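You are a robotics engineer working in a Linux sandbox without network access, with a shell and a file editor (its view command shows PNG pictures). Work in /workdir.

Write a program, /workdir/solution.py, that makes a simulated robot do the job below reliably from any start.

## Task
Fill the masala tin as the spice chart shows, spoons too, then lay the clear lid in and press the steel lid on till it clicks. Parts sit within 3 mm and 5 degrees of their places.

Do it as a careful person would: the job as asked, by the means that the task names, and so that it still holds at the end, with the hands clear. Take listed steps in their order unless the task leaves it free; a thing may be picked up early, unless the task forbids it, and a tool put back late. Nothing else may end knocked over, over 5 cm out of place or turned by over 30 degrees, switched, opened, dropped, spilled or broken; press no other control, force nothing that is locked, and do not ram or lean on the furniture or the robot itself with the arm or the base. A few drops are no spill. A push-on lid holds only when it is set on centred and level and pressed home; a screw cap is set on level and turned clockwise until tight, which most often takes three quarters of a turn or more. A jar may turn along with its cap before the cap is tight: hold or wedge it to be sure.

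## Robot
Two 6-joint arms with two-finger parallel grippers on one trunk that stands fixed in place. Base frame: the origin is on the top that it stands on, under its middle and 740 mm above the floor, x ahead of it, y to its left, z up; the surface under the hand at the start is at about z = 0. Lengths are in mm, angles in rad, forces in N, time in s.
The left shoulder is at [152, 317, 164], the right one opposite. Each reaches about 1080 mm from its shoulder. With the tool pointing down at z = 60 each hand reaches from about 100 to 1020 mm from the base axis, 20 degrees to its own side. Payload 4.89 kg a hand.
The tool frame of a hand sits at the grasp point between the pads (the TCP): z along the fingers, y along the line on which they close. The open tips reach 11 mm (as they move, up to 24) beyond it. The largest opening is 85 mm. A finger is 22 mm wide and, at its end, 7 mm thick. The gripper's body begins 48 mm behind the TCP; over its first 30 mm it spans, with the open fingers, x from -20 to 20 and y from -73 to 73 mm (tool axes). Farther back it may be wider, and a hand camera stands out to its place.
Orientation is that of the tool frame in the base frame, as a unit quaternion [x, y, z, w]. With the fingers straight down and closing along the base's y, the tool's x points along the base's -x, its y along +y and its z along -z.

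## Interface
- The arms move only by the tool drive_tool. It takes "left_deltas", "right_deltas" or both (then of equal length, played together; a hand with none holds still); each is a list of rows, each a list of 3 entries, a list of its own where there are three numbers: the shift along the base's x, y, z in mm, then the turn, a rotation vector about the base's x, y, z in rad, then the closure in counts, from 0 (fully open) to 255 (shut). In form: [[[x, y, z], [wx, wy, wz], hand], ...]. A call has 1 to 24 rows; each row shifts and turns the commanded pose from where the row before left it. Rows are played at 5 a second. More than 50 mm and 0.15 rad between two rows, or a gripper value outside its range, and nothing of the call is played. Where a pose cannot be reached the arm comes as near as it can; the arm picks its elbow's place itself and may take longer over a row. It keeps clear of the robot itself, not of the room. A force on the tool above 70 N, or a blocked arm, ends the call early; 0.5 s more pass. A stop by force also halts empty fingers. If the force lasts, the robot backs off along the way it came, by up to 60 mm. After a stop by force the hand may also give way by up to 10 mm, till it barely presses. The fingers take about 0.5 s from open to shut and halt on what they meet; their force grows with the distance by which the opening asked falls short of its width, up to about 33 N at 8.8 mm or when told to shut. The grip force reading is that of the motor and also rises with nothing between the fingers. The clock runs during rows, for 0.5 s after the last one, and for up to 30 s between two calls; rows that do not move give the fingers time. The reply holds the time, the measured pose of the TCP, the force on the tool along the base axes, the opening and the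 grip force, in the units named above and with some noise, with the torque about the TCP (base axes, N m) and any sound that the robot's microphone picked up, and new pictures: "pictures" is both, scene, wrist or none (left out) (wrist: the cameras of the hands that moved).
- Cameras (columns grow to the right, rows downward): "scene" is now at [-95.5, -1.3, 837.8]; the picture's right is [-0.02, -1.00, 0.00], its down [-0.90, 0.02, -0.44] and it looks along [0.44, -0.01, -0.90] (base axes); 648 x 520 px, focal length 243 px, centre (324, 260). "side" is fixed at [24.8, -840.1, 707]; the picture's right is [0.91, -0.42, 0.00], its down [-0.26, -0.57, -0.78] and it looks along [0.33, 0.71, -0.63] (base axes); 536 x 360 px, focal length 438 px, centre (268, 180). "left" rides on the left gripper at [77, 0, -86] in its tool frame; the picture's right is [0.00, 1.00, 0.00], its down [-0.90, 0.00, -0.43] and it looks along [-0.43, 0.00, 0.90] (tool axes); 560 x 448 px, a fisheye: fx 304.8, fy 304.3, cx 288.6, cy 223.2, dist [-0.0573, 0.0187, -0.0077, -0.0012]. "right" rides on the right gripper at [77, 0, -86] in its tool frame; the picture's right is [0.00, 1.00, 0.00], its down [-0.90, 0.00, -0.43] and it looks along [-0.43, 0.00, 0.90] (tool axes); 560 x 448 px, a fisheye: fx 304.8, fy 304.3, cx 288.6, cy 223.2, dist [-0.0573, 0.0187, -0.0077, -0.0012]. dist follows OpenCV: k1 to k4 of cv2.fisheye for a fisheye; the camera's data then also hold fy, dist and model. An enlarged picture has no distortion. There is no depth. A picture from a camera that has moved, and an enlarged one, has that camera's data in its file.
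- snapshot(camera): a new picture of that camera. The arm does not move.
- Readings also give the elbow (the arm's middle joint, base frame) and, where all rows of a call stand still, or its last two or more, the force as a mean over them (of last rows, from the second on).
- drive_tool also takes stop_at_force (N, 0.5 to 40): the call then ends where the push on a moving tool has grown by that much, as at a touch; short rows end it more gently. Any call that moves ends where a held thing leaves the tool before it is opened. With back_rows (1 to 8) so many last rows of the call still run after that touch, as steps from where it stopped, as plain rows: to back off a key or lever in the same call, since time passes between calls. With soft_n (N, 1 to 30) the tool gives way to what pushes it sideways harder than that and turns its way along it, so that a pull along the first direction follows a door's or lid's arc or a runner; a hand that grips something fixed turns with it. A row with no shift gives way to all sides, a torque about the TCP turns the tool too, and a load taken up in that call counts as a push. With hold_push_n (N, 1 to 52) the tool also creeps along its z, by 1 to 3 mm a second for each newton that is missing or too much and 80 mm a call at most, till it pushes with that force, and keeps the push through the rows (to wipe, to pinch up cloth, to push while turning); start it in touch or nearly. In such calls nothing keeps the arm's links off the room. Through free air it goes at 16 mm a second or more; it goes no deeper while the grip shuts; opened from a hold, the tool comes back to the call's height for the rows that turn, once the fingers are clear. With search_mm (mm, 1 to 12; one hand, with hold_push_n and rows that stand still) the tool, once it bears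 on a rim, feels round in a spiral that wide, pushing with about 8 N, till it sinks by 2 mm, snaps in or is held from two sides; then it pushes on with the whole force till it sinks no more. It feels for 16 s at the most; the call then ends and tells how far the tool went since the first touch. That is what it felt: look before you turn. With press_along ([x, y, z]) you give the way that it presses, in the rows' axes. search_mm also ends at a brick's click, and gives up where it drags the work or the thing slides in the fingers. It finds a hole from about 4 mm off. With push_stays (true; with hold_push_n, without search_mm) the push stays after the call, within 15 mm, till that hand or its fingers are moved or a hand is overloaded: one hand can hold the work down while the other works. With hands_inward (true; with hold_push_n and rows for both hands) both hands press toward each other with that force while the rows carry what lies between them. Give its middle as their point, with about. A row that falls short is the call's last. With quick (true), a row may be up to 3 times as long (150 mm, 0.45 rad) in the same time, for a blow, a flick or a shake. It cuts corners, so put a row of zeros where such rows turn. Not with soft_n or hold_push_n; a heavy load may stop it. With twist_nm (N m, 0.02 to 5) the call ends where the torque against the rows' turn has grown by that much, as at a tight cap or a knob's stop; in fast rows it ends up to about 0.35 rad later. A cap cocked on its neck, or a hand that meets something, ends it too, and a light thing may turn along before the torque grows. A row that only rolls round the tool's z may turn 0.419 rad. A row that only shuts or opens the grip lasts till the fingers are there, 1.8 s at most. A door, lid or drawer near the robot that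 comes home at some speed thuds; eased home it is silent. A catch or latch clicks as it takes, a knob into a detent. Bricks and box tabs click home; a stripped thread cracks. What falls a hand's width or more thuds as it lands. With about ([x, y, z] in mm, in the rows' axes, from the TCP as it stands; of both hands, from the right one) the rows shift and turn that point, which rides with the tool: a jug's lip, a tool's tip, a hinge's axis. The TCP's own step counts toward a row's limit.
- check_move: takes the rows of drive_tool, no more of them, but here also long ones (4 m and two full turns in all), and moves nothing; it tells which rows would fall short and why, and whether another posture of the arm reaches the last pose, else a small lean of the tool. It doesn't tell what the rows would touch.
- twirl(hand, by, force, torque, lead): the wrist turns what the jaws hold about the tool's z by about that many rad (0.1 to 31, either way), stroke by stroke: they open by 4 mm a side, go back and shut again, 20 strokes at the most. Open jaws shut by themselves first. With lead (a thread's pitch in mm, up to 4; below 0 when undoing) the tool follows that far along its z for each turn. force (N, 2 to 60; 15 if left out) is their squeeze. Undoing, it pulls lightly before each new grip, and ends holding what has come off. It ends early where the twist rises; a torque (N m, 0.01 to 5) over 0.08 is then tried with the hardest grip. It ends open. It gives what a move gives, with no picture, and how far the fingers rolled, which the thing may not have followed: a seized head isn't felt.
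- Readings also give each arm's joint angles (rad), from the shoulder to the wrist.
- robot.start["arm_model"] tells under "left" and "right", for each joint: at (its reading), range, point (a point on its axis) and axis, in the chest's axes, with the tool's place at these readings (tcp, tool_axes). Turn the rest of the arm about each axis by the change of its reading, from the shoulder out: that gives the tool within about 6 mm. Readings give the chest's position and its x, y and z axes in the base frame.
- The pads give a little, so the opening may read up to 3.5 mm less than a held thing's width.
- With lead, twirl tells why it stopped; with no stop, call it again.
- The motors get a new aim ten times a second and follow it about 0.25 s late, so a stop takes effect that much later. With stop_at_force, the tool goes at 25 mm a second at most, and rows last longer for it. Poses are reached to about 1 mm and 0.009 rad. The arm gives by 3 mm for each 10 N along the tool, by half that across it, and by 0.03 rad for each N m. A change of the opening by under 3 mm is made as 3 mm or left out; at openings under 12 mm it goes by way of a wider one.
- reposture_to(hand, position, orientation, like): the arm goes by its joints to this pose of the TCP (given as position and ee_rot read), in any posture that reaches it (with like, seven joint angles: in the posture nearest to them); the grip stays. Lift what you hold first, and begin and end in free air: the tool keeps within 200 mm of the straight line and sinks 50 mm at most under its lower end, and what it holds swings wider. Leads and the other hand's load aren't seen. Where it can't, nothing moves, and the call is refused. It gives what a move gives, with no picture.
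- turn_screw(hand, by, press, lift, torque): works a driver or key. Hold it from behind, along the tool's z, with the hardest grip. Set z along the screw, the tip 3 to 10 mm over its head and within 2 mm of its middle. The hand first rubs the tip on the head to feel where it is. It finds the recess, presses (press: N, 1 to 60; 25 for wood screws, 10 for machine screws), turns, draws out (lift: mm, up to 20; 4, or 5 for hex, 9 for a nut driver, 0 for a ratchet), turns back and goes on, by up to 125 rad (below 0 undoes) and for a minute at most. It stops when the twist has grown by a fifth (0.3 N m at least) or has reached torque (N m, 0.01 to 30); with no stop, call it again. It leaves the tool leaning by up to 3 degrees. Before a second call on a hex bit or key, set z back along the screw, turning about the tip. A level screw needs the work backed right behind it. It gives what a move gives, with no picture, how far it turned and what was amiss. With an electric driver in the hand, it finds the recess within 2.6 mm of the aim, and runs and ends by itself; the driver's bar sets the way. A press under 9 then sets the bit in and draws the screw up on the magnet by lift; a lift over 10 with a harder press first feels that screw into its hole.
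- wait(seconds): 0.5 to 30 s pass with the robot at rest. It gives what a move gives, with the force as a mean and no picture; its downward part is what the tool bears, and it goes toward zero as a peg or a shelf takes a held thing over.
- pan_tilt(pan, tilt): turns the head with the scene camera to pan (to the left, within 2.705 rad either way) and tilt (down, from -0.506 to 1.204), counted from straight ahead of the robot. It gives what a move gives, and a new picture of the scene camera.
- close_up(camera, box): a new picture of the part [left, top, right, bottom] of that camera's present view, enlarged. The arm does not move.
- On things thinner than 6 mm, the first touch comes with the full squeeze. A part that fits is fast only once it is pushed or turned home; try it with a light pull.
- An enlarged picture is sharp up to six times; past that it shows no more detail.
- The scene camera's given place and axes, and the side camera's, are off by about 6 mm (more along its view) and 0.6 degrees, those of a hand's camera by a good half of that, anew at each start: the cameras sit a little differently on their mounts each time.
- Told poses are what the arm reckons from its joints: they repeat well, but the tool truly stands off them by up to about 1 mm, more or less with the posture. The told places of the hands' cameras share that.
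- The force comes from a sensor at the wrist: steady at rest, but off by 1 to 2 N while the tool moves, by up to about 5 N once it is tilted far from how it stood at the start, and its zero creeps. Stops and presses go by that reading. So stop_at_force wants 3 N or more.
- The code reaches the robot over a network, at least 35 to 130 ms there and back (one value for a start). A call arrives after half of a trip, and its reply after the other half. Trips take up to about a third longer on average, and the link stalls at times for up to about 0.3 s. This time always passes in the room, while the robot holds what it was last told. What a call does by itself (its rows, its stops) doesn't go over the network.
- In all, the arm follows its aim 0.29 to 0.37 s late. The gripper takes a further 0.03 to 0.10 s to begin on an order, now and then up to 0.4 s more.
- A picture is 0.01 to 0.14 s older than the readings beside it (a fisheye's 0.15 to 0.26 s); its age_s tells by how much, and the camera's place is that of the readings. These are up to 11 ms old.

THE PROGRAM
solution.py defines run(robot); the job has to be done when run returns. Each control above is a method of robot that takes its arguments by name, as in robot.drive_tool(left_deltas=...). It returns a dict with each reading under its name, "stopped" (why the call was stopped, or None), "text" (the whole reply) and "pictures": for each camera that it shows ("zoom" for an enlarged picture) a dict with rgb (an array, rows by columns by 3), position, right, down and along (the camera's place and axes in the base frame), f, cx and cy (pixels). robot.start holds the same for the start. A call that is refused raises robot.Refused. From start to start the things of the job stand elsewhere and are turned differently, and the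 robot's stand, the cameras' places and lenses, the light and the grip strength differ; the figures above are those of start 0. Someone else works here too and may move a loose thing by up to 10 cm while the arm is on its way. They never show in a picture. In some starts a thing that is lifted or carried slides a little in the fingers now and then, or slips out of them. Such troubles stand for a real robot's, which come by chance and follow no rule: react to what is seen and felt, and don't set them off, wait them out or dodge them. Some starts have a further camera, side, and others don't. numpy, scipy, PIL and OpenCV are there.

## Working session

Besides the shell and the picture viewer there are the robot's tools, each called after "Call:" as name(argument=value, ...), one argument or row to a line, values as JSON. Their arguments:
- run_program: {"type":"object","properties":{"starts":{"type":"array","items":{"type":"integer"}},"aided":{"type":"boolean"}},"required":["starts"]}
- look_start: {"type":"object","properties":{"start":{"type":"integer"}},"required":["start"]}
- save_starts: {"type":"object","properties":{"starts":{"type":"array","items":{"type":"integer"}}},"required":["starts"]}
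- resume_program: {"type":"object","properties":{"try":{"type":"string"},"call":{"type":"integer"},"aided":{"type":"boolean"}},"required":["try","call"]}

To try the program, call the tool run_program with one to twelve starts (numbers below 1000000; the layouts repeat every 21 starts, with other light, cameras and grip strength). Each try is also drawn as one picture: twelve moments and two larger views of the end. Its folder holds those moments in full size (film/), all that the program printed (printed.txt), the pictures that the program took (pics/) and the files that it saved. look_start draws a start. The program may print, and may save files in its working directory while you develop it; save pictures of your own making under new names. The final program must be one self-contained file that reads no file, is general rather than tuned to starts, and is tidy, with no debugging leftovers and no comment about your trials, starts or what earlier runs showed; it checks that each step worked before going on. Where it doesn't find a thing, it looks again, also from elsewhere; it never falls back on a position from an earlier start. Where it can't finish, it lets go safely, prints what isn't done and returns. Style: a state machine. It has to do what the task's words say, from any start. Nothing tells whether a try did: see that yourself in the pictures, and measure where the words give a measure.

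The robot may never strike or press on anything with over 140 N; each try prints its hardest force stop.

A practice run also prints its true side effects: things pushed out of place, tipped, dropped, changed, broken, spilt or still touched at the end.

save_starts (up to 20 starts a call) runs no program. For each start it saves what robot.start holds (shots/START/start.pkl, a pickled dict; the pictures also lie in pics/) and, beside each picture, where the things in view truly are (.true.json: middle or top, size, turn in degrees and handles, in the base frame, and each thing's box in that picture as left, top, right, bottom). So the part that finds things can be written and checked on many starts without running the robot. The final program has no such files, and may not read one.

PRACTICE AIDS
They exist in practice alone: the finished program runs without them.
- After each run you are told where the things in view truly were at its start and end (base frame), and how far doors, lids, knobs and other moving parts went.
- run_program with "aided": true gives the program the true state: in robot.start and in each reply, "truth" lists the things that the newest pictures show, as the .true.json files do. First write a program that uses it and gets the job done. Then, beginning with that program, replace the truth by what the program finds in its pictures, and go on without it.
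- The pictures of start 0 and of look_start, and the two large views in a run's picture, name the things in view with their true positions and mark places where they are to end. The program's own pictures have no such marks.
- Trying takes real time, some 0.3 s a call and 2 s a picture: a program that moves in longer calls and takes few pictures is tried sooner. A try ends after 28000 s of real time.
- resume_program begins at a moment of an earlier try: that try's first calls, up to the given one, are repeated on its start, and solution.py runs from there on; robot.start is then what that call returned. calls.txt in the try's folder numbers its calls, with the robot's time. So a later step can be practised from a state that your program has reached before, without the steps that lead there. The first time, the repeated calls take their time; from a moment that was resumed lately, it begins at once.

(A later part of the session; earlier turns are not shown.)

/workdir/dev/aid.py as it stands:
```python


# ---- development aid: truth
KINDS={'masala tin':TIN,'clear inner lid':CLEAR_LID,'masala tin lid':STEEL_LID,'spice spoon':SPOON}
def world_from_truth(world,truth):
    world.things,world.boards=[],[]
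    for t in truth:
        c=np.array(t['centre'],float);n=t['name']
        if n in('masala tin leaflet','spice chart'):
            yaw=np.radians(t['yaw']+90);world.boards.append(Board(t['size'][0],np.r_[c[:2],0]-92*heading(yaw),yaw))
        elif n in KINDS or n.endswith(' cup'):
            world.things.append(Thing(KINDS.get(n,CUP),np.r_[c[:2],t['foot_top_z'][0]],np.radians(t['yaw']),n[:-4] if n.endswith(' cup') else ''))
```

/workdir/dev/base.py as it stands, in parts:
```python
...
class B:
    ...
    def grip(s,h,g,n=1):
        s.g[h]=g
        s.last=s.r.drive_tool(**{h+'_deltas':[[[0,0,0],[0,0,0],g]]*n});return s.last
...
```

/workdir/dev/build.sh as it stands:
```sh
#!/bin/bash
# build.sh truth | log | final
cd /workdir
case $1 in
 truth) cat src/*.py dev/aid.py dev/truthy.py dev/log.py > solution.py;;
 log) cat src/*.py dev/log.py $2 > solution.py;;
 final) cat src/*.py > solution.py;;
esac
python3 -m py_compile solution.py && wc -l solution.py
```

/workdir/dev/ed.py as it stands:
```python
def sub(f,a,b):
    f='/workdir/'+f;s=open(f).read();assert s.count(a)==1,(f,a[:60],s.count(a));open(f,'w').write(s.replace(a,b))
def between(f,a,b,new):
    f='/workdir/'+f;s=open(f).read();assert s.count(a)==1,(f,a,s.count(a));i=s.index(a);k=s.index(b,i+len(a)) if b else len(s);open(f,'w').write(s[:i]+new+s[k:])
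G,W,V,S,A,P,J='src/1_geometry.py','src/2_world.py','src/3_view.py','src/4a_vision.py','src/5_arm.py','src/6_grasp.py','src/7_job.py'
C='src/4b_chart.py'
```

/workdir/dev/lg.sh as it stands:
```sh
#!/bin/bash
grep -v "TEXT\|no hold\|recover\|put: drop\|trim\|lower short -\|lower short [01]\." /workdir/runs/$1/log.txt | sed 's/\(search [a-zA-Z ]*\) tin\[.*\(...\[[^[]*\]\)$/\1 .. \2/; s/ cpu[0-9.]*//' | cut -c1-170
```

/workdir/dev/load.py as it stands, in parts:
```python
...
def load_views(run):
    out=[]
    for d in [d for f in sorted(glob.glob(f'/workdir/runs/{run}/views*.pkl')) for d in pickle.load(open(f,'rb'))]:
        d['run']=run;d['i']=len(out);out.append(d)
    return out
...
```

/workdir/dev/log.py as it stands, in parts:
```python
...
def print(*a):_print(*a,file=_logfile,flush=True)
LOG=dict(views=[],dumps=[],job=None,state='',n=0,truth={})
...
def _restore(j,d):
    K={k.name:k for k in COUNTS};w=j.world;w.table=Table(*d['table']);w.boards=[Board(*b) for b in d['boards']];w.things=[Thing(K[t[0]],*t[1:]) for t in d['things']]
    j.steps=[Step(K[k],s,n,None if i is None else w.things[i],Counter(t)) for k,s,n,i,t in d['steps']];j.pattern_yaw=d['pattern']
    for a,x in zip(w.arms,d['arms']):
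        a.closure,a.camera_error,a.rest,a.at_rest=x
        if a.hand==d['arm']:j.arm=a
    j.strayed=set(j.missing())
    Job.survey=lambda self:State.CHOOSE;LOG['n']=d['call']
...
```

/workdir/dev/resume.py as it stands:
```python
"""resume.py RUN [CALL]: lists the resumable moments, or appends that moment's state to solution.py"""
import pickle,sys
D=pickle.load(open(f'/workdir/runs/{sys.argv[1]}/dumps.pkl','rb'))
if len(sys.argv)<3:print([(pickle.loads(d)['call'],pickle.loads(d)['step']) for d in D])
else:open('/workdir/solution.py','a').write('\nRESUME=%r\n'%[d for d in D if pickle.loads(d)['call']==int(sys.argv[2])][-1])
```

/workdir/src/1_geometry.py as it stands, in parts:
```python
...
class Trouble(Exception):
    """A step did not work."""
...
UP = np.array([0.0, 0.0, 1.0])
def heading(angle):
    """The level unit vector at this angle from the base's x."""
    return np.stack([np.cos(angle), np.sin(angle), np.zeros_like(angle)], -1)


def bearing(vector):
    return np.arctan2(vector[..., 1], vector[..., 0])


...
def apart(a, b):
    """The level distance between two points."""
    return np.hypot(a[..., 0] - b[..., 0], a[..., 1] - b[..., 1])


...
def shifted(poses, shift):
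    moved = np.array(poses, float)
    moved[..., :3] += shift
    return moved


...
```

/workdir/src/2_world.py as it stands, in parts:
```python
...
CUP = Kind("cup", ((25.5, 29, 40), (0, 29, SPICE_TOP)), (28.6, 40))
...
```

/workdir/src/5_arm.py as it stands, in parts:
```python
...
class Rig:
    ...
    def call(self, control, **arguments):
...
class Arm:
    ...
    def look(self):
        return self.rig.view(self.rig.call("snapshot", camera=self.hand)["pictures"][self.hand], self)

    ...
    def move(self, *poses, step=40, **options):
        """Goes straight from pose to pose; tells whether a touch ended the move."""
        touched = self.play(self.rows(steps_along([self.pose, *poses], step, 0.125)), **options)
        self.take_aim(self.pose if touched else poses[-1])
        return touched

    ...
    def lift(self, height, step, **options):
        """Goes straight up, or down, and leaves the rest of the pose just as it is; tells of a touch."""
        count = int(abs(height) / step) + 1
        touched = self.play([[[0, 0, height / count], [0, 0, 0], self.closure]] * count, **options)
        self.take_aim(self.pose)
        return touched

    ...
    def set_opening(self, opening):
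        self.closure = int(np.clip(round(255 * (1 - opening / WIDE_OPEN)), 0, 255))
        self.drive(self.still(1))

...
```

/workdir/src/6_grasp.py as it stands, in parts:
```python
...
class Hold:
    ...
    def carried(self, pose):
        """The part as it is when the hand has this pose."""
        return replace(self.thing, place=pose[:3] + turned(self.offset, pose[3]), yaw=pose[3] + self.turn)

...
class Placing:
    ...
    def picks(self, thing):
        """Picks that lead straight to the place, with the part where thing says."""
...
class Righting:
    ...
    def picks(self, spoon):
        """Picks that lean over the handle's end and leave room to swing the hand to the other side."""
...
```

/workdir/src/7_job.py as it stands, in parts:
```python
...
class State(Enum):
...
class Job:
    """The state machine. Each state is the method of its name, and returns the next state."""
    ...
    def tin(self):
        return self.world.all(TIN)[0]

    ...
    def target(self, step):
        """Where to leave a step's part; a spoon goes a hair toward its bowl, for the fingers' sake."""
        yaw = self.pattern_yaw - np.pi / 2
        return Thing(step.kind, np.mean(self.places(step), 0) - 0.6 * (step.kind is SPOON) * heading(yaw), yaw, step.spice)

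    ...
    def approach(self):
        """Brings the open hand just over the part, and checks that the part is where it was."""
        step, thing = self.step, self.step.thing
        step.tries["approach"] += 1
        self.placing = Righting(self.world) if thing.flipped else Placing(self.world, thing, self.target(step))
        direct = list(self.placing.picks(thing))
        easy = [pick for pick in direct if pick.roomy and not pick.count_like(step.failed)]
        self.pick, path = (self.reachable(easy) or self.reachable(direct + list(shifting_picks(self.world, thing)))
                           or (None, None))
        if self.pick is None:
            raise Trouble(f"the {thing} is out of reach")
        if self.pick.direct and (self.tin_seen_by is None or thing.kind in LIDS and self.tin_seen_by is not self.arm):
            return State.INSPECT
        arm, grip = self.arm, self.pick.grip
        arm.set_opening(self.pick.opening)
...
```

```bash
cd /workdir/dev && sed -i 's/    j.strayed=set(j.missing())/    j.strayed=set(j.missing());j.last_seen=j.arm.position*[1,1,0] if d["step"]!="None" else None\n    if d["step"]=="None":j.strayed=set()/' log.py && ./build.sh log && python3 resume.py 042_start37 157
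```

```text
2235 solution.py
```

Call:
resume_program(
  try="042_start37",
  call=157,
  aided=true,
)

```text
start 37: the program ran to its end; ended at 843 s after 405 calls; force stops 0; side effects: none; picture: runs/044_start37/film.png
truly, at the start (base frame, mm): masala tin middle [191.0, -105.0, 33.0], turned -79.0 degrees; salt cup middle [527.0, -420.0, 20.0], turned 83.0 degrees; turmeric cup middle [356.0, -34.0, 20.0], turned 160.0 degrees; mustard cup middle [372.0, 202.0, 20.0], turned 105.0 degrees; coriander cup middle [457.0, 14.0, 20.0], turned 160.0 degrees; chilli cup middle [101.0, 32.0, 20.0], turned -156.0 degrees; cardamom cup middle [418.0, -148.0, 20.0], turned 90.0 degrees; cumin cup middle [456.0, -288.0, 20.0], turned -32.0 degrees; spice spoon middle [319.0, 50.0, 5.0], turned 120.0 degrees; spice spoon middle [341.0, 125.0, 5.0], turned -161.0 degrees; clear inner lid middle [111.0, 218.0, 9.0], turned 97.0 degrees; masala tin lid middle [304.0, -522.0, 18.0], turned 61.0 degrees; spice chart middle [657.0, -250.0, 133.0], turned -82.0 degrees; masala tin leaflet middle [610.0, 154.0, 133.0], turned -75.0 degrees
truly, at the end (base frame, mm): masala tin middle [194.0, -106.0, 33.0], turned -78.0 degrees; salt cup middle [195.0, -105.0, 24.0], turned -153.0 degrees; turmeric cup middle [135.0, -119.0, 24.0], turned 121.0 degrees; mustard cup middle [176.0, -163.0, 24.0], turned -100.0 degrees; coriander cup middle [235.0, -151.0, 24.0], turned 91.0 degrees; chilli cup middle [253.0, -93.0, 24.0], turned -116.0 degrees; cardamom cup middle [213.0, -49.0, 24.0], turned 120.0 degrees; cumin cup middle [154.0, -60.0, 24.0], turned -97.0 degrees; spice spoon middle [253.0, -92.0, 33.0], turned -78.0 degrees; spice spoon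 middle [135.0, -120.0, 33.0], turned -78.0 degrees; clear inner lid middle [193.0, -106.0, 53.0], turned 70.0 degrees; masala tin lid middle [194.0, -106.0, 72.0], turned 159.0 degrees
JUDGE salt 1.4 ring [0.4 0.5 0.9 0.4 1.2 0.6] yaw 12.0 spoons [(1.4, 0, 33.0), (1.4, 0, 33.0)] lids [(1.0, 53.0), (0.0, 72.0)] tilts []
closed True troubles ['stopped in row 24 (right hand): the held thing left the tool; the comm', 'stopped in row 5 (left hand): the held thing left the tool; the comman'] tries salt cup:ap3pu2 mustard cup:ap2pu2 coriander cup:ap3pu2 cardamom cup:ap1pu1nu1 turmeric spoon:ap2pu2
```

```bash
cd /workdir/dev && ./lg.sh 044_start37 | head -30; grep examine ../runs/044_start37/log.txt; grep -o "cpu[0-9.]* [a-z_]*" ../runs/044_start37/log.txt | sort -t u -k2 -n -r | head -5
```

```text
[157] t216 search None .. cup[ 192. -106.]
   forget cup [ 192.4 -105.6    0. ]
[160] t232 examine None salt cup [ 193.1 -105.1    4. ] yaw 65 tilt 0 False 0.08306071325005514 mir 1 true [([191.0, -105.0, 33.0], 0), ([192.0, -104.0, 24.0], 0)]
[172] t237 search None .. cup[233.  15.]
   forget cup [233.4  15.1   0. ]
[175] t258 examine None cup [227.   16.7  11.8] yaw 71 tilt 51 False 0.4713629859756837 mir 1 true [([226.0, 16.0, 32.0], 50)]
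[188] t258 approach coriander cup right [227.   16.7  56.2  63.    0. ] w58 a0 o85.0 direct True s45
[189] t264 inspect coriander cup saltcu:1.8 coricu:167.9
[192] t270 approach coriander cup right [227.   16.7  56.2  66.    0. ] w58 a0 o85.0 direct True s45
[196] t276 grasp coriander cup w 56.3 dF [-0.2  0.4 -1.5]
   held unseen, view 13
   hold False [0. 0. 0.] w 56.3
[200] t276 put coriander cup 
[201] t286 set_aside coriander cup 
   forget coriander cup [220.1  70.1   0. ]
[206] t308 examine coriander cup cup [220.3  72.2   0. ] yaw -57 tilt 0 False 0.6108726276254997 mir 1 true [([219.0, 71.0, 20.0], 0)]
[219] t318 approach mustard cup right [219.5  70.2  44.4  57.    0. ] w58 a0 o85.0 direct True s44
[223] t326 grasp mustard cup w 57.7 dF [ 0.3 -0.4 -1.7]
[228] t344 put mustard cup 
[236] t348 inspect mustard cup saltcu:1.0 mustcu:0.5
[241] t352 approach turmeric cup right [357.1 -34.3  44.4  36.    0. ] w58 a0 o85.0 direct True s39
[245] t358 grasp turmeric cup w 56.3 dF [ 0.2  0.  -1.4]
[249] t376 put turmeric cup 
[258] t380 inspect turmeric cup saltcu:1.2 mustcu:0.1 turmcu:0.6
[263] t384 approach coriander cup right [457.8  12.9  44.4  33.    0. ] w58 a0 o85.0 direct True s36
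[267] t390 grasp coriander cup w 57.0 dF [ 0.7  0.  -1.5]
[271] t408 put coriander cup 
[280] t412 inspect coriander cup saltcu:1.3 mustcu:0.0 turmcu:0.3 coricu:0.7
[285] t423 approach chilli cup left [100.2  32.9  44.4 -12.    0. ] w58 a0 o85.0 direct True s33
[291] t430 grasp chilli cup w 56.7 dF [ 0.4 -0.5 -0.4]
[160] t232 cpu3.3 examine None salt cup [ 193.1 -105.1    4. ] yaw 65 tilt 0 False 0.08306071325005514 mir 1 true [([191.0, -105.0, 33.0], 0), ([192.0, -104.0, 24.0], 0)]
[175] t258 cpu4.0 examine None cup [227.   16.7  11.8] yaw 71 tilt 51 False 0.4713629859756837 mir 1 true [([226.0, 16.0, 32.0], 50)]
[206] t308 cpu4.4 examine coriander cup cup [220.3  72.2   0. ] yaw -57 tilt 0 False 0.6108726276254997 mir 1 true [([219.0, 71.0, 20.0], 0)]
[425] t652 cpu0.7 examine turmeric spoon spoon [ 300.6 -252.1    0. ] yaw 65 tilt 0 False  mir 1 true [([300.0, -252.0, 5.0], 0)]
cpu5.8 put
cpu4.4 examine
cpu4.1 put
cpu4.0 put
cpu4.0 examine
```

View /workdir/runs/044_start37/film.png

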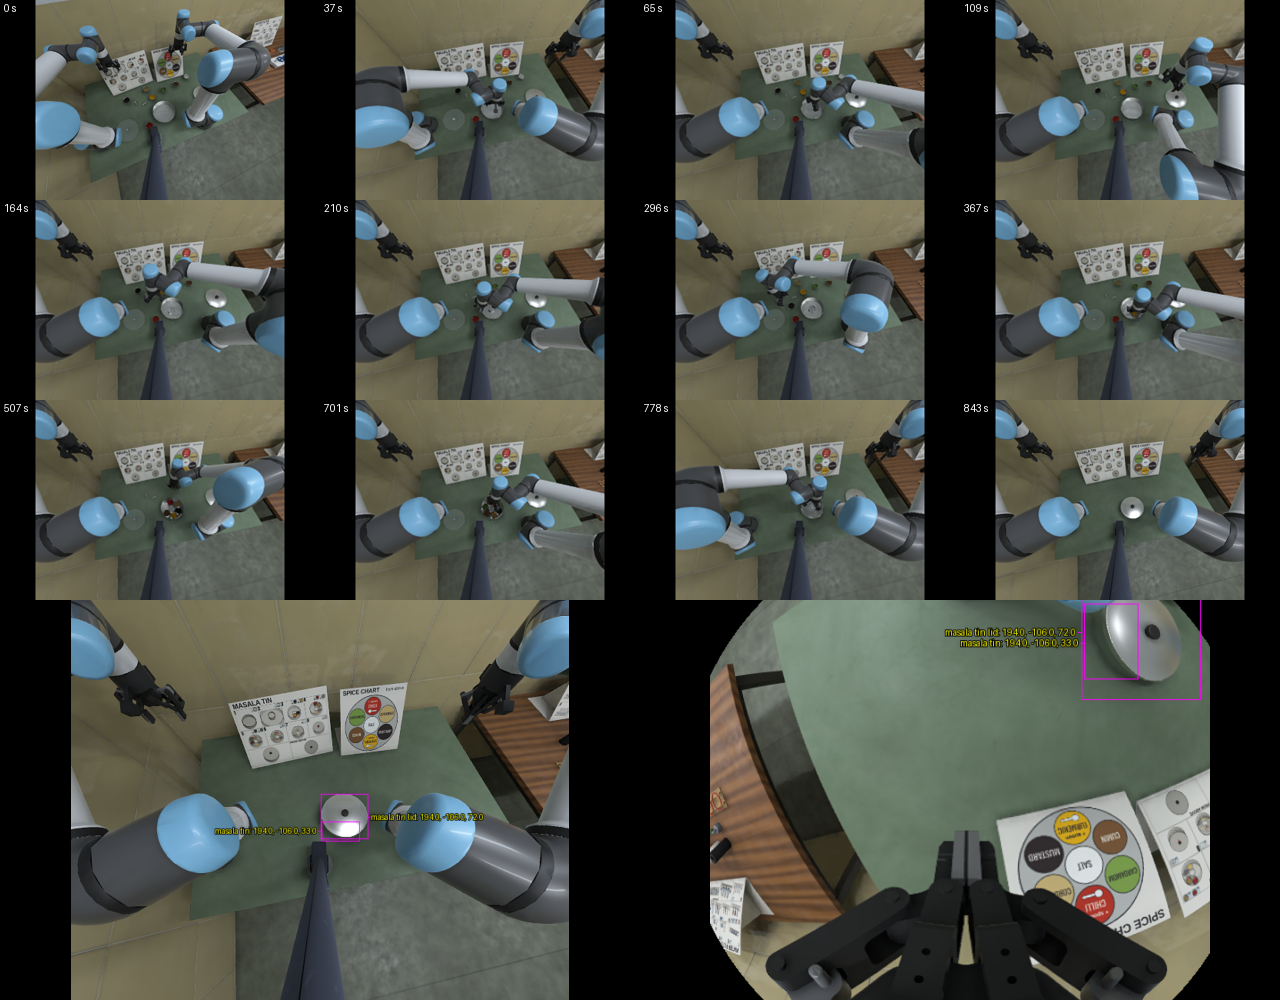

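```bash
cd /workdir/dev && python3 - <<'E'
from ed import *
sub(J,'''        direct = list(self.placing.picks(thing))
''','''        direct = [] if thing.tilt else list(self.placing.picks(thing))
''')
E
cat > x_rim.py <<'E'

_set_in=Job.set_in
RNG=np.random.default_rng()
XN=[3]
def _trial(self,pose,above):
    arm,step=self.arm,self.step
    if step.kind is not CUP:raise SystemExit
    if step.slot==0 or RNG.random()<.35 or step.tries['drop'] or XN[0]==0:return _set_in(self,pose,above)
    XN[0]-=1;step.tries.clear();step.tries['drop']=1
    r=RNG.uniform(66,122);out=heading(bearing(self.target(step).place-self.tin.place))
    try:arm.move(shifted(above,(r-60.5)*out+4*UP))
    except Trouble:pass
    at=self.hold.carried(arm.pose).place*[1,1,0]
    arm.set_opening(self.hold.grip.width+12);arm.lift(15,10);arm.set_opening(0)
    v=arm.look()
    t=[t for t in self.rig.call('pan_tilt',pan=0,tilt=1.15)['truth']+v.truth if t['name']==str(step)]
    for f in (print,_print):
        f('DROP',LOG['n'],step,'r %.0f'%r,'w',self.pick.grip.width,*(['->r %.0f'%apart(np.array(t[0]['centre']),self.tin.place),'moved %.0f'%apart(np.array(t[0]['centre']),at),t[0]['centre'][2],t[0]['tilt']] if t else []))
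    raise Trouble('dropped')
Job.set_in=_trial
_ap=Job.approach
def _a(self):
    if self.step.kind is not CUP:_print('CUPS DONE');return State.FINISH
    return _ap(self)
Job.approach=_a
E
./build.sh log dev/x_rim.py
```

```text
2260 solution.py
```

Call:
run_program(
  starts=[34,35,38,39,41,45],
  aided=true,
)

```text
start 34: the program ran to its end; ended at 577 s after 421 calls; force stops 0; side effects: none; picture: runs/045_start34/film.png
truly, at the start (base frame, mm): masala tin middle [317.0, -99.0, 33.0], turned -70.0 degrees; salt cup middle [134.0, -209.0, 20.0], turned 91.0 degrees; turmeric cup middle [498.0, -136.0, 20.0], turned 74.0 degrees; mustard cup middle [335.0, 93.0, 20.0], turned -73.0 degrees; coriander cup middle [128.0, -113.0, 20.0], turned -62.0 degrees; chilli cup middle [213.0, 56.0, 20.0], turned 106.0 degrees; cardamom cup middle [482.0, -239.0, 20.0], turned 12.0 degrees; cumin cup middle [456.0, 29.0, 20.0], turned 136.0 degrees; spice spoon middle [295.0, 172.0, 5.0], turned -31.0 degrees; spice spoon middle [412.0, 161.0, 5.0], turned 75.0 degrees; clear inner lid middle [59.0, 174.0, 9.0], turned -72.0 degrees; masala tin lid middle [388.0, -482.0, 18.0], turned 169.0 degrees; masala tin leaflet middle [579.0, 290.0, 133.0], turned -79.0 degrees; spice chart middle [687.0, -163.0, 133.0], turned -79.0 degrees
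truly, at the end (base frame, mm): masala tin middle [317.0, -98.0, 33.0], turned -70.0 degrees; salt cup middle [317.0, -98.0, 24.0], turned 114.0 degrees; turmeric cup middle [259.0, -113.0, 24.0], turned 54.0 degrees; mustard cup middle [300.0, -157.0, 24.0], turned -101.0 degrees; coriander cup middle [360.0, -142.0, 24.0], turned 94.0 degrees; chilli cup middle [376.0, -84.0, 24.0], turned 3.0 degrees; cardamom cup middle [335.0, -41.0, 24.0], turned 58.0 degrees; cumin cup middle [276.0, -56.0, 24.0], turned 122.0 degrees; spice spoon middle [295.0, 172.0, 5.0], turned -31.0 degrees; spice spoon middle [412.0, 161.0, 5.0], turned 75.0 degrees; clear inner lid middle [59.0, 174.0, 9.0], turned -72.0 degrees; masala tin lid middle [388.0, -482.0, 18.0], turned 169.0 degrees; masala tin leaflet middle [579.0, 290.0, 133.0], turned -79.0 degrees
DROP 148 mustard cup r 100 w 58 ->r 124 moved 26 20.0 0
DROP 235 coriander cup r 93 w 58 ->r 141 moved 51 20.0 0
DROP 340 cumin cup r 75 w 58 ->r 60 moved 14 24.0 0
CUPS DONE
JUDGE salt 0.0 ring [0.5 1.2 0.9 0.9 1.9 1.6] yaw 13.8 spoons [(268.0, 45, 5.0), (247.2, 151, 5.0)] lids [(374.9, 9.0), (390.5, 18.0)] tilts []
closed False troubles ['dropped', 'dropped', 'dropped'] tries salt cup:ap3pu1nu3 cumin cup:dr1nu1

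start 35: the program ran to its end; ended at 1204 s after 818 calls; force stops 0; side effects: none; picture: runs/045_start35/film.png
truly, at the start (base frame, mm): masala tin middle [321.0, 69.0, 33.0], turned -106.0 degrees; salt cup middle [108.0, -9.0, 20.0], turned 21.0 degrees; turmeric cup middle [119.0, 88.0, 20.0], turned 9.0 degrees; mustard cup middle [502.0, 284.0, 20.0], turned 155.0 degrees; coriander cup middle [267.0, 245.0, 20.0], turned -119.0 degrees; chilli cup middle [369.0, 252.0, 20.0], turned -98.0 degrees; cardamom cup middle [469.0, -43.0, 20.0], turned -67.0 degrees; cumin cup middle [484.0, 193.0, 20.0], turned 13.0 degrees; spice spoon middle [502.0, 86.0, 5.0], turned -23.0 degrees; spice spoon middle [539.0, 454.0, 5.0], turned 18.0 degrees; clear inner lid middle [366.0, 488.0, 9.0], turned -77.0 degrees; masala tin lid middle [140.0, -224.0, 18.0], turned -161.0 degrees; spice chart middle [605.0, -174.0, 133.0], turned -101.0 degrees; masala tin leaflet middle [699.0, 258.0, 133.0], turned -107.0 degrees
truly, at the end (base frame, mm): masala tin middle [321.0, 69.0, 33.0], turned -106.0 degrees; salt cup middle [321.0, 69.0, 24.0], turned 36.0 degrees; turmeric cup middle [261.0, 83.0, 24.0], turned -13.0 degrees; mustard cup middle [280.0, 24.0, 24.0], turned 90.0 degrees; coriander cup middle [384.0, -128.0, 20.0], turned -152.0 degrees; chilli cup middle [369.0, 252.0, 20.0], turned -98.0 degrees; cardamom cup middle [469.0, -43.0, 20.0], turned -67.0 degrees; cumin cup middle [484.0, 193.0, 20.0], turned 13.0 degrees; spice spoon middle [502.0, 86.0, 5.0], turned -23.0 degrees; spice spoon middle [539.0, 454.0, 5.0], turned 18.0 degrees; clear inner lid middle [366.0, 488.0, 9.0], turned -77.0 degrees; masala tin lid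 middle [140.0, -224.0, 18.0], turned -161.0 degrees
DROP 133 mustard cup r 114 w 58 ->r 190 moved 84 20.0 0
DROP 232 turmeric cup r 88 w 58 ->r 59 moved 47 32.0 87
DROP 399 coriander cup r 118 w 58 ->r 208 moved 89 20.0 180
JUDGE salt 0.0 ring [219.  153.7  25.4  24.7 168.7 164.6] yaw -36.5 spoons [(142.5, 103, 5.0), (439.2, 144, 5.0)] lids [(421.4, 9.0), (344.4, 18.0)] tilts [('coriander cup', 180)]
closed False troubles ['dropped', 'stopped in row 8 (left hand): the held thing left the tool; the comman', 'dropped', 'stopped in row 7 (left hand): the held thing left the tool; the comman', 'dropped'] tries salt cup:ap2pu1nu1 turmeric cup:dr1ap4pu2

start 38: the program ran to its end; ended at 527 s after 366 calls; force stops 0; side effects: none; picture: runs/045_start38/film.png
truly, at the start (base frame, mm): masala tin middle [329.0, 96.0, 33.0], turned -94.0 degrees; salt cup middle [374.0, -198.0, 20.0], turned 79.0 degrees; turmeric cup middle [92.0, -34.0, 20.0], turned 4.0 degrees; mustard cup middle [504.0, 351.0, 20.0], turned 66.0 degrees; coriander cup middle [183.0, 200.0, 20.0], turned 169.0 degrees; chilli cup middle [316.0, 248.0, 20.0], turned -162.0 degrees; cardamom cup middle [465.0, -76.0, 20.0], turned 60.0 degrees; cumin cup middle [411.0, 245.0, 20.0], turned 155.0 degrees; spice spoon middle [303.0, 333.0, 5.0], turned -30.0 degrees; spice spoon middle [373.0, 367.0, 5.0], turned 19.0 degrees; clear inner lid middle [324.0, 539.0, 9.0], turned 96.0 degrees; masala tin lid middle [153.0, -253.0, 18.0], turned -174.0 degrees; spice chart middle [645.0, -41.0, 133.0], turned -97.0 degrees; masala tin leaflet middle [663.0, 359.0, 133.0], turned -94.0 degrees
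truly, at the end (base frame, mm): masala tin middle [330.0, 96.0, 33.0], turned -94.0 degrees; salt cup middle [330.0, 96.0, 24.0], turned 113.0 degrees; turmeric cup middle [270.0, 100.0, 24.0], turned 66.0 degrees; mustard cup middle [295.0, 46.0, 24.0], turned 105.0 degrees; coriander cup middle [357.0, 42.0, 24.0], turned 146.0 degrees; chilli cup middle [390.0, 92.0, 24.0], turned -96.0 degrees; cardamom cup middle [365.0, 146.0, 24.0], turned 71.0 degrees; cumin cup middle [303.0, 150.0, 24.0], turned 64.0 degrees; spice spoon middle [303.0, 333.0, 5.0], turned -30.0 degrees; spice spoon middle [373.0, 367.0, 5.0], turned 19.0 degrees; clear inner lid middle [324.0, 539.0, 9.0], turned 96.0 degrees; masala tin lid middle [153.0, -253.0, 18.0], turned -174.0 degrees; masala tin leaflet middle [663.0, 359.0, 133.0], turned -94.0 degrees
DROP 124 mustard cup r 91 w 58 ->r 91 moved 0 86.0 0
DROP 187 turmeric cup r 120 w 58 ->r 138 moved 18 20.0 0
DROP 251 coriander cup r 106 w 58 ->r 135 moved 29 20.0 0
CUPS DONE
JUDGE salt 0.0 ring [0.5 0.7 1.1 0.5 0.7 1.1] yaw -4.1 spoons [(235.1, 64, 5.0), (275.9, 113, 5.0)] lids [(443.0, 9.0), (391.3, 18.0)] tilts []
closed False troubles ['dropped', 'dropped', 'dropped'] tries

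start 39: the program ran to its end; ended at 1150 s after 778 calls; force stops 0; side effects: none; picture: runs/045_start39/film.png
truly, at the start (base frame, mm): masala tin middle [320.0, 129.0, 33.0], turned -102.0 degrees; salt cup middle [119.0, 56.0, 20.0], turned -131.0 degrees; turmeric cup middle [485.0, 141.0, 20.0], turned 137.0 degrees; mustard cup middle [530.0, 294.0, 20.0], turned -14.0 degrees; coriander cup middle [246.0, 327.0, 20.0], turned -48.0 degrees; chilli cup middle [114.0, 157.0, 20.0], turned -118.0 degrees; cardamom cup middle [332.0, -67.0, 20.0], turned -103.0 degrees; cumin cup middle [439.0, -79.0, 20.0], turned -2.0 degrees; spice spoon middle [467.0, 353.0, 5.0], turned -140.0 degrees; spice spoon middle [527.0, 524.0, 5.0], turned -60.0 degrees; clear inner lid middle [270.0, 516.0, 9.0], turned 39.0 degrees; masala tin lid middle [234.0, -251.0, 18.0], turned -104.0 degrees; masala tin leaflet middle [691.0, 324.0, 133.0], turned -101.0 degrees; spice chart middle [601.0, -183.0, 133.0], turned -111.0 degrees
truly, at the end (base frame, mm): masala tin middle [320.0, 129.0, 33.0], turned -102.0 degrees; salt cup middle [321.0, 129.0, 24.0], turned -57.0 degrees; turmeric cup middle [262.0, 140.0, 24.0], turned 127.0 degrees; mustard cup middle [281.0, 84.0, 24.0], turned 126.0 degrees; coriander cup middle [340.0, 71.0, 24.0], turned -91.0 degrees; chilli cup middle [380.0, 118.0, 24.0], turned -65.0 degrees; cardamom cup middle [360.0, 174.0, 24.0], turned -111.0 degrees; cumin cup middle [301.0, 187.0, 24.0], turned -28.0 degrees; spice spoon middle [467.0, 353.0, 5.0], turned -140.0 degrees; spice spoon middle [527.0, 524.0, 5.0], turned -60.0 degrees; clear inner lid middle [270.0, 516.0, 9.0], turned 39.0 degrees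; masala tin lid middle [234.0, -251.0, 18.0], turned -104.0 degrees
DROP 126 mustard cup r 75 w 58 ->r 61 moved 14 36.0 61
DROP 219 turmeric cup r 95 w 58 ->r 138 moved 43 20.0 0
DROP 341 cumin cup r 86 w 58 ->r 59 moved 47 32.0 87
CUPS DONE
JUDGE salt 1.0 ring [0.9 0.9 1.  1.5 1.  0.6] yaw -11.1 spoons [(251.4, -39, 5.0), (432.6, 41, 5.0)] lids [(390.2, 9.0), (389.6, 18.0)] tilts []
closed False troubles ['dropped', 'dropped', 'dropped', 'the coriander cup is out of reach', 'the coriander cup is out of reach'] tries salt cup:ap2pu1nu1 mustard cup:dr1ap2pu1 turmeric cup:dr1ap1pu1nu1 coriander cup:ap6pu1

start 41: the program ran to its end; ended at 566 s after 399 calls; force stops 0; side effects: none; picture: runs/045_start41/film.png
truly, at the start (base frame, mm): masala tin middle [331.0, -90.0, 33.0], turned -91.0 degrees; salt cup middle [366.0, -262.0, 20.0], turned 112.0 degrees; turmeric cup middle [70.0, -145.0, 20.0], turned 89.0 degrees; mustard cup middle [331.0, 95.0, 20.0], turned 145.0 degrees; coriander cup middle [499.0, -70.0, 20.0], turned -162.0 degrees; chilli cup middle [151.0, -98.0, 20.0], turned -5.0 degrees; cardamom cup middle [489.0, 66.0, 20.0], turned -85.0 degrees; cumin cup middle [488.0, -168.0, 20.0], turned 74.0 degrees; spice spoon middle [415.0, 54.0, 5.0], turned 71.0 degrees; spice spoon middle [488.0, 363.0, 5.0], turned 65.0 degrees; clear inner lid middle [151.0, 177.0, 9.0], turned 51.0 degrees; masala tin lid middle [297.0, -448.0, 18.0], turned -85.0 degrees; masala tin leaflet middle [675.0, 146.0, 133.0], turned -95.0 degrees; spice chart middle [651.0, -230.0, 133.0], turned -95.0 degrees
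truly, at the end (base frame, mm): masala tin middle [332.0, -89.0, 33.0], turned -91.0 degrees; salt cup middle [332.0, -89.0, 24.0], turned 168.0 degrees; turmeric cup middle [271.0, -84.0, 24.0], turned -142.0 degrees; mustard cup middle [297.0, -138.0, 24.0], turned 62.0 degrees; coriander cup middle [357.0, -144.0, 24.0], turned -56.0 degrees; chilli cup middle [393.0, -94.0, 24.0], turned -52.0 degrees; cardamom cup middle [368.0, -40.0, 24.0], turned -24.0 degrees; cumin cup middle [307.0, -33.0, 24.0], turned 157.0 degrees; spice spoon middle [415.0, 54.0, 5.0], turned 71.0 degrees; spice spoon middle [488.0, 363.0, 5.0], turned 65.0 degrees; clear inner lid middle [151.0, 177.0, 9.0], turned 51.0 degrees; masala tin lid middle [297.0, -448.0, 18.0], turned -85.0 degrees
DROP 113 mustard cup r 101 w 58 ->r 130 moved 29 20.0 0
DROP 179 turmeric cup r 99 w 58 ->r 125 moved 52 32.0 53
DROP 294 chilli cup r 68 w 58 ->r 62 moved 5 24.0 0
CUPS DONE
JUDGE salt 0.0 ring [1.1 0.1 0.3 1.1 1.  1. ] yaw -5.5 spoons [(150.5, 166, 5.0)] lids [(321.7, 9.0), (360.7, 18.0)] tilts []
closed False troubles ['dropped', 'dropped', 'dropped'] tries salt cup:ap2pu1nu1 turmeric cup:dr1ap2pu1 chilli cup:dr1nu1

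start 45: the program ran to its end; ended at 635 s after 434 calls; force stops 0; side effects: none; picture: runs/045_start45/film.png
truly, at the start (base frame, mm): masala tin middle [331.0, 136.0, 33.0], turned 171.0 degrees; salt cup middle [368.0, -52.0, 20.0], turned -60.0 degrees; turmeric cup middle [136.0, 87.0, 20.0], turned 75.0 degrees; mustard cup middle [513.0, 319.0, 20.0], turned 83.0 degrees; coriander cup middle [180.0, 245.0, 20.0], turned 160.0 degrees; chilli cup middle [298.0, 338.0, 20.0], turned -19.0 degrees; cardamom cup middle [251.0, -29.0, 20.0], turned -134.0 degrees; cumin cup middle [114.0, 3.0, 20.0], turned -112.0 degrees; spice spoon middle [528.0, 449.0, 5.0], turned 25.0 degrees; spice spoon middle [440.0, 314.0, 5.0], turned -160.0 degrees; clear inner lid middle [330.0, 583.0, 9.0], turned 9.0 degrees; masala tin lid middle [141.0, -189.0, 18.0], turned 172.0 degrees; spice chart middle [592.0, -114.0, 133.0], turned -110.0 degrees; masala tin leaflet middle [683.0, 342.0, 133.0], turned -103.0 degrees
truly, at the end (base frame, mm): masala tin middle [331.0, 136.0, 33.0], turned 172.0 degrees; salt cup middle [330.0, 135.0, 24.0], turned -42.0 degrees; turmeric cup middle [272.0, 148.0, 24.0], turned 37.0 degrees; mustard cup middle [290.0, 92.0, 24.0], turned 144.0 degrees; coriander cup middle [350.0, 77.0, 24.0], turned 86.0 degrees; chilli cup middle [390.0, 123.0, 24.0], turned -32.0 degrees; cardamom cup middle [371.0, 181.0, 24.0], turned -155.0 degrees; cumin cup middle [311.0, 193.0, 24.0], turned -63.0 degrees; spice spoon middle [528.0, 449.0, 5.0], turned 25.0 degrees; spice spoon middle [440.0, 314.0, 5.0], turned -160.0 degrees; clear inner lid middle [330.0, 583.0, 9.0], turned 9.0 degrees; masala tin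 lid middle [141.0, -189.0, 18.0], turned 172.0 degrees
DROP 123 mustard cup r 85 w 58 ->r 47 moved 38 32.0 87
DROP 230 turmeric cup r 107 w 58 ->r 162 moved 57 20.0 0
DROP 314 coriander cup r 107 w 58 ->r 141 moved 35 20.0 0
CUPS DONE
JUDGE salt 1.4 ring [0.6 1.5 1.2 0.5 1.3 0.4] yaw -11.9 spoons [(353.4, 127, 5.0), (196.9, -58, 5.0)] lids [(447.0, 9.0), (376.5, 18.0)] tilts []
closed False troubles ['dropped', 'dropped', 'dropped'] tries salt cup:ap2pu1nu1 mustard cup:dr1ap2pu1
```

```bash
cd /workdir/dev && ./lg.sh 045_start35 | sed -n '/DROP 232/,$p' | cut -c1-150 | head -60; echo; ./lg.sh 045_start39 | sed -n '/DROP 341/,$p' | cut -c1-150 | head -70
```

```text
DROP 232 turmeric cup r 88 w 58 ->r 59 moved 47 32.0 87
[221] t340 put turmeric cup 
   forget turmeric cup [234.6  89.2  97.2]
[232] t347 inspect turmeric cup saltcu:3.0 mustcu:1.2
[239] t349 search turmeric cup .. cup[321.  70.]
   forget cup [320.8  69.5   0. ]
[242] t364 examine turmeric cup cup [277.4 109.4  10.4] yaw 4 tilt 88 False 0.3166575352903823 mir 0 true [([277.0, 110.0, 32.0], 87)]
[254] t377 approach turmeric cup right [277.4 109.4  63.9  94.    0. ] w40 a0 o46 direct False s-34
[260] t385 grasp turmeric cup w 40.0 dF [ 0.5 -0.1 -1.4]
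[264] t393 set_aside turmeric cup 
   forget turmeric cup [140.4 109.9   0. ]
[269] t416 examine turmeric cup cup [141.5 116.2   7.4] yaw 0 tilt 87 False 0.3967810592368547 mir 0 true [([141.0, 116.0, 28.0], 87)]
[284] t431 approach turmeric cup left [ 157.7  116.2   38.4 -179.9  -15. ] w56 a14 o85.0 direct False s17
[289] t441 grasp turmeric cup w 57.6 dF [-0.1 -0.1 -0.2]
[295] t449 set_aside turmeric cup 
   forget turmeric cup [141.  129.5   0. ]
[300] t463 examine turmeric cup cup [141.4 137.    0. ] yaw -119 tilt 0 False 0.624617774125012 mir 0 true [([141.0, 135.0, 20.0], 0)]
[312] t481 nudge_cup salt cup 
[320] t485 inspect salt cup saltcu:0.6 mustcu:1.4
[325] t489 approach turmeric cup left [141.2 135.7  44.4 -48.    0. ] w58 a0 o85.0 direct True s44
[329] t496 grasp turmeric cup w 57.3 dF [ 0.   0.1 -0.9]
[333] t498 put turmeric cup 
put: stopped in row 7 (left hand): the held thing left the tool; the commanded pose is now the measured one
   forget turmeric cup [176.5  24.5  70.8]
[336] t503 inspect turmeric cup saltcu:0.7 mustcu:1.1
[341] t506 search turmeric cup .. cup[161.  68.]
   forget cup [161.5  67.7   0. ]
[344] t523 examine turmeric cup cup [162.3  68.9   0. ] yaw -108 tilt 0 False 0.6179940680113554 mir 0 true [([162.0, 67.0, 20.0], 0)]
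[356] t532 approach turmeric cup left [161.7  67.7  44.4 -36.    0. ] w58 a0 o85.0 direct True s42
[360] t540 grasp turmeric cup w 57.3 dF [ 0.3  0.  -0.6]
[365] t554 put turmeric cup 
[374] t558 inspect turmeric cup saltcu:0.6 mustcu:1.3 turmcu:0.8
[379] t563 approach coriander cup left [266.3 245.   44.4  -9.    0. ] w58 a0 o85.0 direct True s41
[383] t569 grasp coriander cup w 57.6 dF [ 0.3  0.1 -1.8]
DROP 399 coriander cup r 118 w 58 ->r 208 moved 89 20.0 180
[387] t587 put coriander cup 
   forget coriander cup [355.4 -43.1  97.3]
[399] t590 inspect coriander cup saltcu:0.7 mustcu:1.2 turmcu:0.8
[403] t593 search coriander cup .. cup[ 374. -115.]
   forget cup [ 373.9 -115.4    0. ]
[406] t610 examine coriander cup turmeric cup [260.5  83.4   4. ] yaw -99 tilt 0 False 0.2284477272997053 mir 1 true [([261.0, 83.0, 24.0], 0)]
[418] t615 search coriander cup .. cup[320.  70.]
   forget cup [320.2  69.7   0. ]
[421] t636 examine coriander cup turmeric cup [260.5  83.4   4. ] yaw -99 tilt 0 False 0.10333705931049911 mir 2 true [([261.0, 83.0, 24.0], 0)]
[434] t686 search coriander cup .. cup[ 382. -127.]
   forget cup [ 382.1 -127.     0. ]
[478] t705 examine coriander cup turmeric cup [260.5  83.4   4. ] yaw -99 tilt 0 False 0.24261414928879582 mir 3 true [([261.0, 83.0, 24.0], 0)]
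[491] t739 search coriander cup .. cup[108. 164.]
   forget cup [107.7 163.7   0. ]
[520] t764 examine coriander cup turmeric cup [260.5  83.4   4. ] yaw -99 tilt 0 False -0.06059589807728035 mir 4 true [([261.0, 83.0, 24.0], 0)]
[536] t834 search coriander cup .. cup[ 14. 144.]
   forget cup [ 14.1 143.8   0. ]
[594] t853 examine coriander cup turmeric cup [260.5  83.4   4. ] yaw -99 tilt 0 False 4.867323070434332e-09 mir 5 true [([261.0, 83.0, 24.0], 0)]
[609] t859 search coriander cup .. cup[ 19. -98.]
   forget cup [ 19.2 -98.1   0. ]
[612] t882 examine coriander cup turmeric cup [260.5  83.4   4. ] yaw -99 tilt 0 False 0.02738045300879201 mir 6 true [([261.0, 83.0, 24.0], 0)]
[641] t972 search coriander cup .. cup[   8. -319.]
   forget cup [   7.8 -319.3    0. ]
[704] t985 examine coriander cup turmeric cup [260.5  83.4   4. ] yaw -99 tilt 0 False 0.0783220756212356 mir 7 true [([261.0, 83.0, 24.0], 0)]
[717] t1020 search coriander cup .. cup[ -83. -301.]

DROP 341 cumin cup r 86 w 58 ->r 59 moved 47 32.0 87
[329] t509 put cumin cup 
   forget cumin cup [292.4 209.7  97.2]
[341] t516 inspect cumin cup saltcu:1.2 mustcu:0.2 turmcu:2.8 coricu:0.5 chilcu:0.8
[348] t519 search cumin cup .. cup[321. 129.]
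   forget cup [320.6 128.7   0. ]
[351] t534 examine cumin cup turmeric cup [260.3 137.5   4. ] yaw -210 tilt 0 False 0.12693195538709032 mir 1 true [([261.0, 138.0, 24.0], 0)]
[363] t553 search cumin cup .. cup[119. 317.]
   forget cup [118.7 316.7   0. ]
[381] t578 examine cumin cup turmeric cup [260.3 137.5   4. ] yaw -210 tilt 0 False 0.11354976913799111 mir 2 true [([261.0, 138.0, 24.0], 0)]
[396] t602 search cumin cup .. cup[103. 784.]
   forget cup [102.5 784.    0. ]
[410] t620 examine cumin cup turmeric cup [260.3 137.5   4. ] yaw -210 tilt 0 False 0.016282292436634357 mir 3 true [([261.0, 138.0, 24.0], 0)]
[423] t626 search cumin cup .. cup[138. 529.]
   forget cup [138.4 529.3   0. ]
[426] t645 examine cumin cup cup [ 59.1 476.7  -2.7] yaw -250 tilt 89 False 0.1933096967478111 mir 3 true []
[440] t645 approach coriander cup 
approach: the coriander cup is out of reach
   forget coriander cup [ 59.1 476.7  -2.7]
[440] t652 search coriander cup .. cup[146. 479.]
   forget cup [146. 479.   0.]
[443] t672 examine coriander cup cup [104.1 386.    4.7] yaw -53 tilt 84 False 0.20301241190591057 mir 3 true []
[457] t672 approach coriander cup 
approach: the coriander cup is out of reach
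   forget coriander cup [104.1 386.    4.7]
[457] t683 search coriander cup .. cup[ 66. 322.]
   forget cup [ 66.5 322.    0. ]
[463] t704 examine coriander cup turmeric cup [260.3 137.5   4. ] yaw -210 tilt 0 False 0.17030714070879707 mir 4 true [([261.0, 138.0, 24.0], 0)]
[477] t740 search coriander cup .. cup[120. 513.]
   forget cup [120.4 513.1   0. ]
[504] t754 examine coriander cup turmeric cup [260.3 137.5   4. ] yaw -210 tilt 0 False 0.17694557176157527 mir 5 true [([261.0, 138.0, 24.0], 0)]
[517] t810 search coriander cup .. cup[764. 561.]
   forget cup [764.3 560.7   0. ]
[554] t831 examine coriander cup turmeric cup [260.3 137.5   4. ] yaw -210 tilt 0 False 0.011873555682810108 mir 6 true [([261.0, 138.0, 24.0], 0)]
[568] t896 search coriander cup .. cup[331. 184.]
   forget cup [330.5 184.4   4. ]
[622] t915 examine coriander cup cup [331.8 187.   12.4] yaw -59 tilt 87 False 0.28377391114436906 mir 6 true [([333.0, 187.0, 32.0], 87)]
[635] t929 approach coriander cup right [331.8 187.   65.9  31.1   0. ] w40 a0 o44.0 direct False s-35
[641] t937 grasp coriander cup w 39.9 dF [ 0.9  0.1 -2.1]
[645] t945 set_aside coriander cup 
   forget coriander cup [320.  310.3   0. ]
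[650] t966 examine coriander cup cup [322.5 310.7   6.6] yaw -31 tilt 87 False 0.3514255757506374 mir 6 true [([322.0, 311.0, 28.0], 87)]
[664] t982 approach coriander cup right [316.5 314.2  38.  149.4   0. ] w56 a-7 o85.0 direct False s15
[670] t990 grasp coriander cup w 54.7 dF [ 0.5 -0.1 -1.5]
[674] t1002 set_aside coriander cup 
   forget coriander cup [359.4 309.7   0. ]
[680] t1016 examine coriander cup cup [380.  304.4   0. ] yaw -168 tilt 0 False 0.5888791517467964 mir 6 true [([378.0, 303.0, 20.0], 0)]
[692] t1031 nudge_cup turmeric cup 
[700] t1043 inspect turmeric cup saltcu:3.5 mustcu:0.6 turmcu:0.6 coricu:0.7 chilcu:0.9
[709] t1060 nudge_cup salt cup 
[718] t1064 inspect salt cup saltcu:0.4 mustcu:0.8 turmcu:0.9 coricu:1.0 chilcu:0.9
   locate cumin cup [380.  304.4   0. ] -> [377.1 303.2   0. ] view 195
[723] t1078 approach cumin cup left [376.9 303.1  44.4   3.    0. ] w58 a0 o85.0 direct True s41
[732] t1084 grasp cumin cup w 56.2 dF [ 0.5  0.4 -1.6]
[736] t1102 put cumin cup 
[745] t1106 inspect cumin cup saltcu:0.7 mustcu:0.3 turmcu:0.6 coricu:0.7 chilcu:0.7 cumicu:1.4
[750] t1116 approach cardamom cup right [315.5 -46.2  51.   39.    0. ] w5.5 a0 o26 direct True s38
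[756] t1122 grasp cardamom cup w 5.3 dF [-0.7  0.2 -1.2]
[761] t1140 put cardamom cup 
[770] t1144 inspect cardamom cup saltcu:0.6 mustcu:0.3 turmcu:1.0 coricu:0.6 chilcu:0.6 cumicu:0.4 cardcu:0.5
Not done: place the chilli spoon, place the turmeric spoon, place the clear lid, place the steel lid, press the steel lid on
[775] t1149 finish chilli spoon 
```

```bash
cd /workdir/dev && python3 - <<'E'
from sv import *
V=load_views('045_start39')
print([(d['i'],d['call'],d['state']) for d in V if d['call'] in (381,410,426,443,463,504,554) or 351<d['call']<=363])
E
```

```text
[(89, 354, 'examine'), (90, 357, 'examine'), (91, 360, 'examine'), (92, 363, 'examine'), (98, 381, 'search'), (106, 410, 'search'), (111, 426, 'search'), (116, 443, 'search'), (122, 463, 'search'), (135, 504, 'search'), (151, 554, 'search')]
```

```bash
cd /workdir/dev && python3 sv.py 045_start39:89 90 98 106 111 135 && echo ok
```

```text
ok
```

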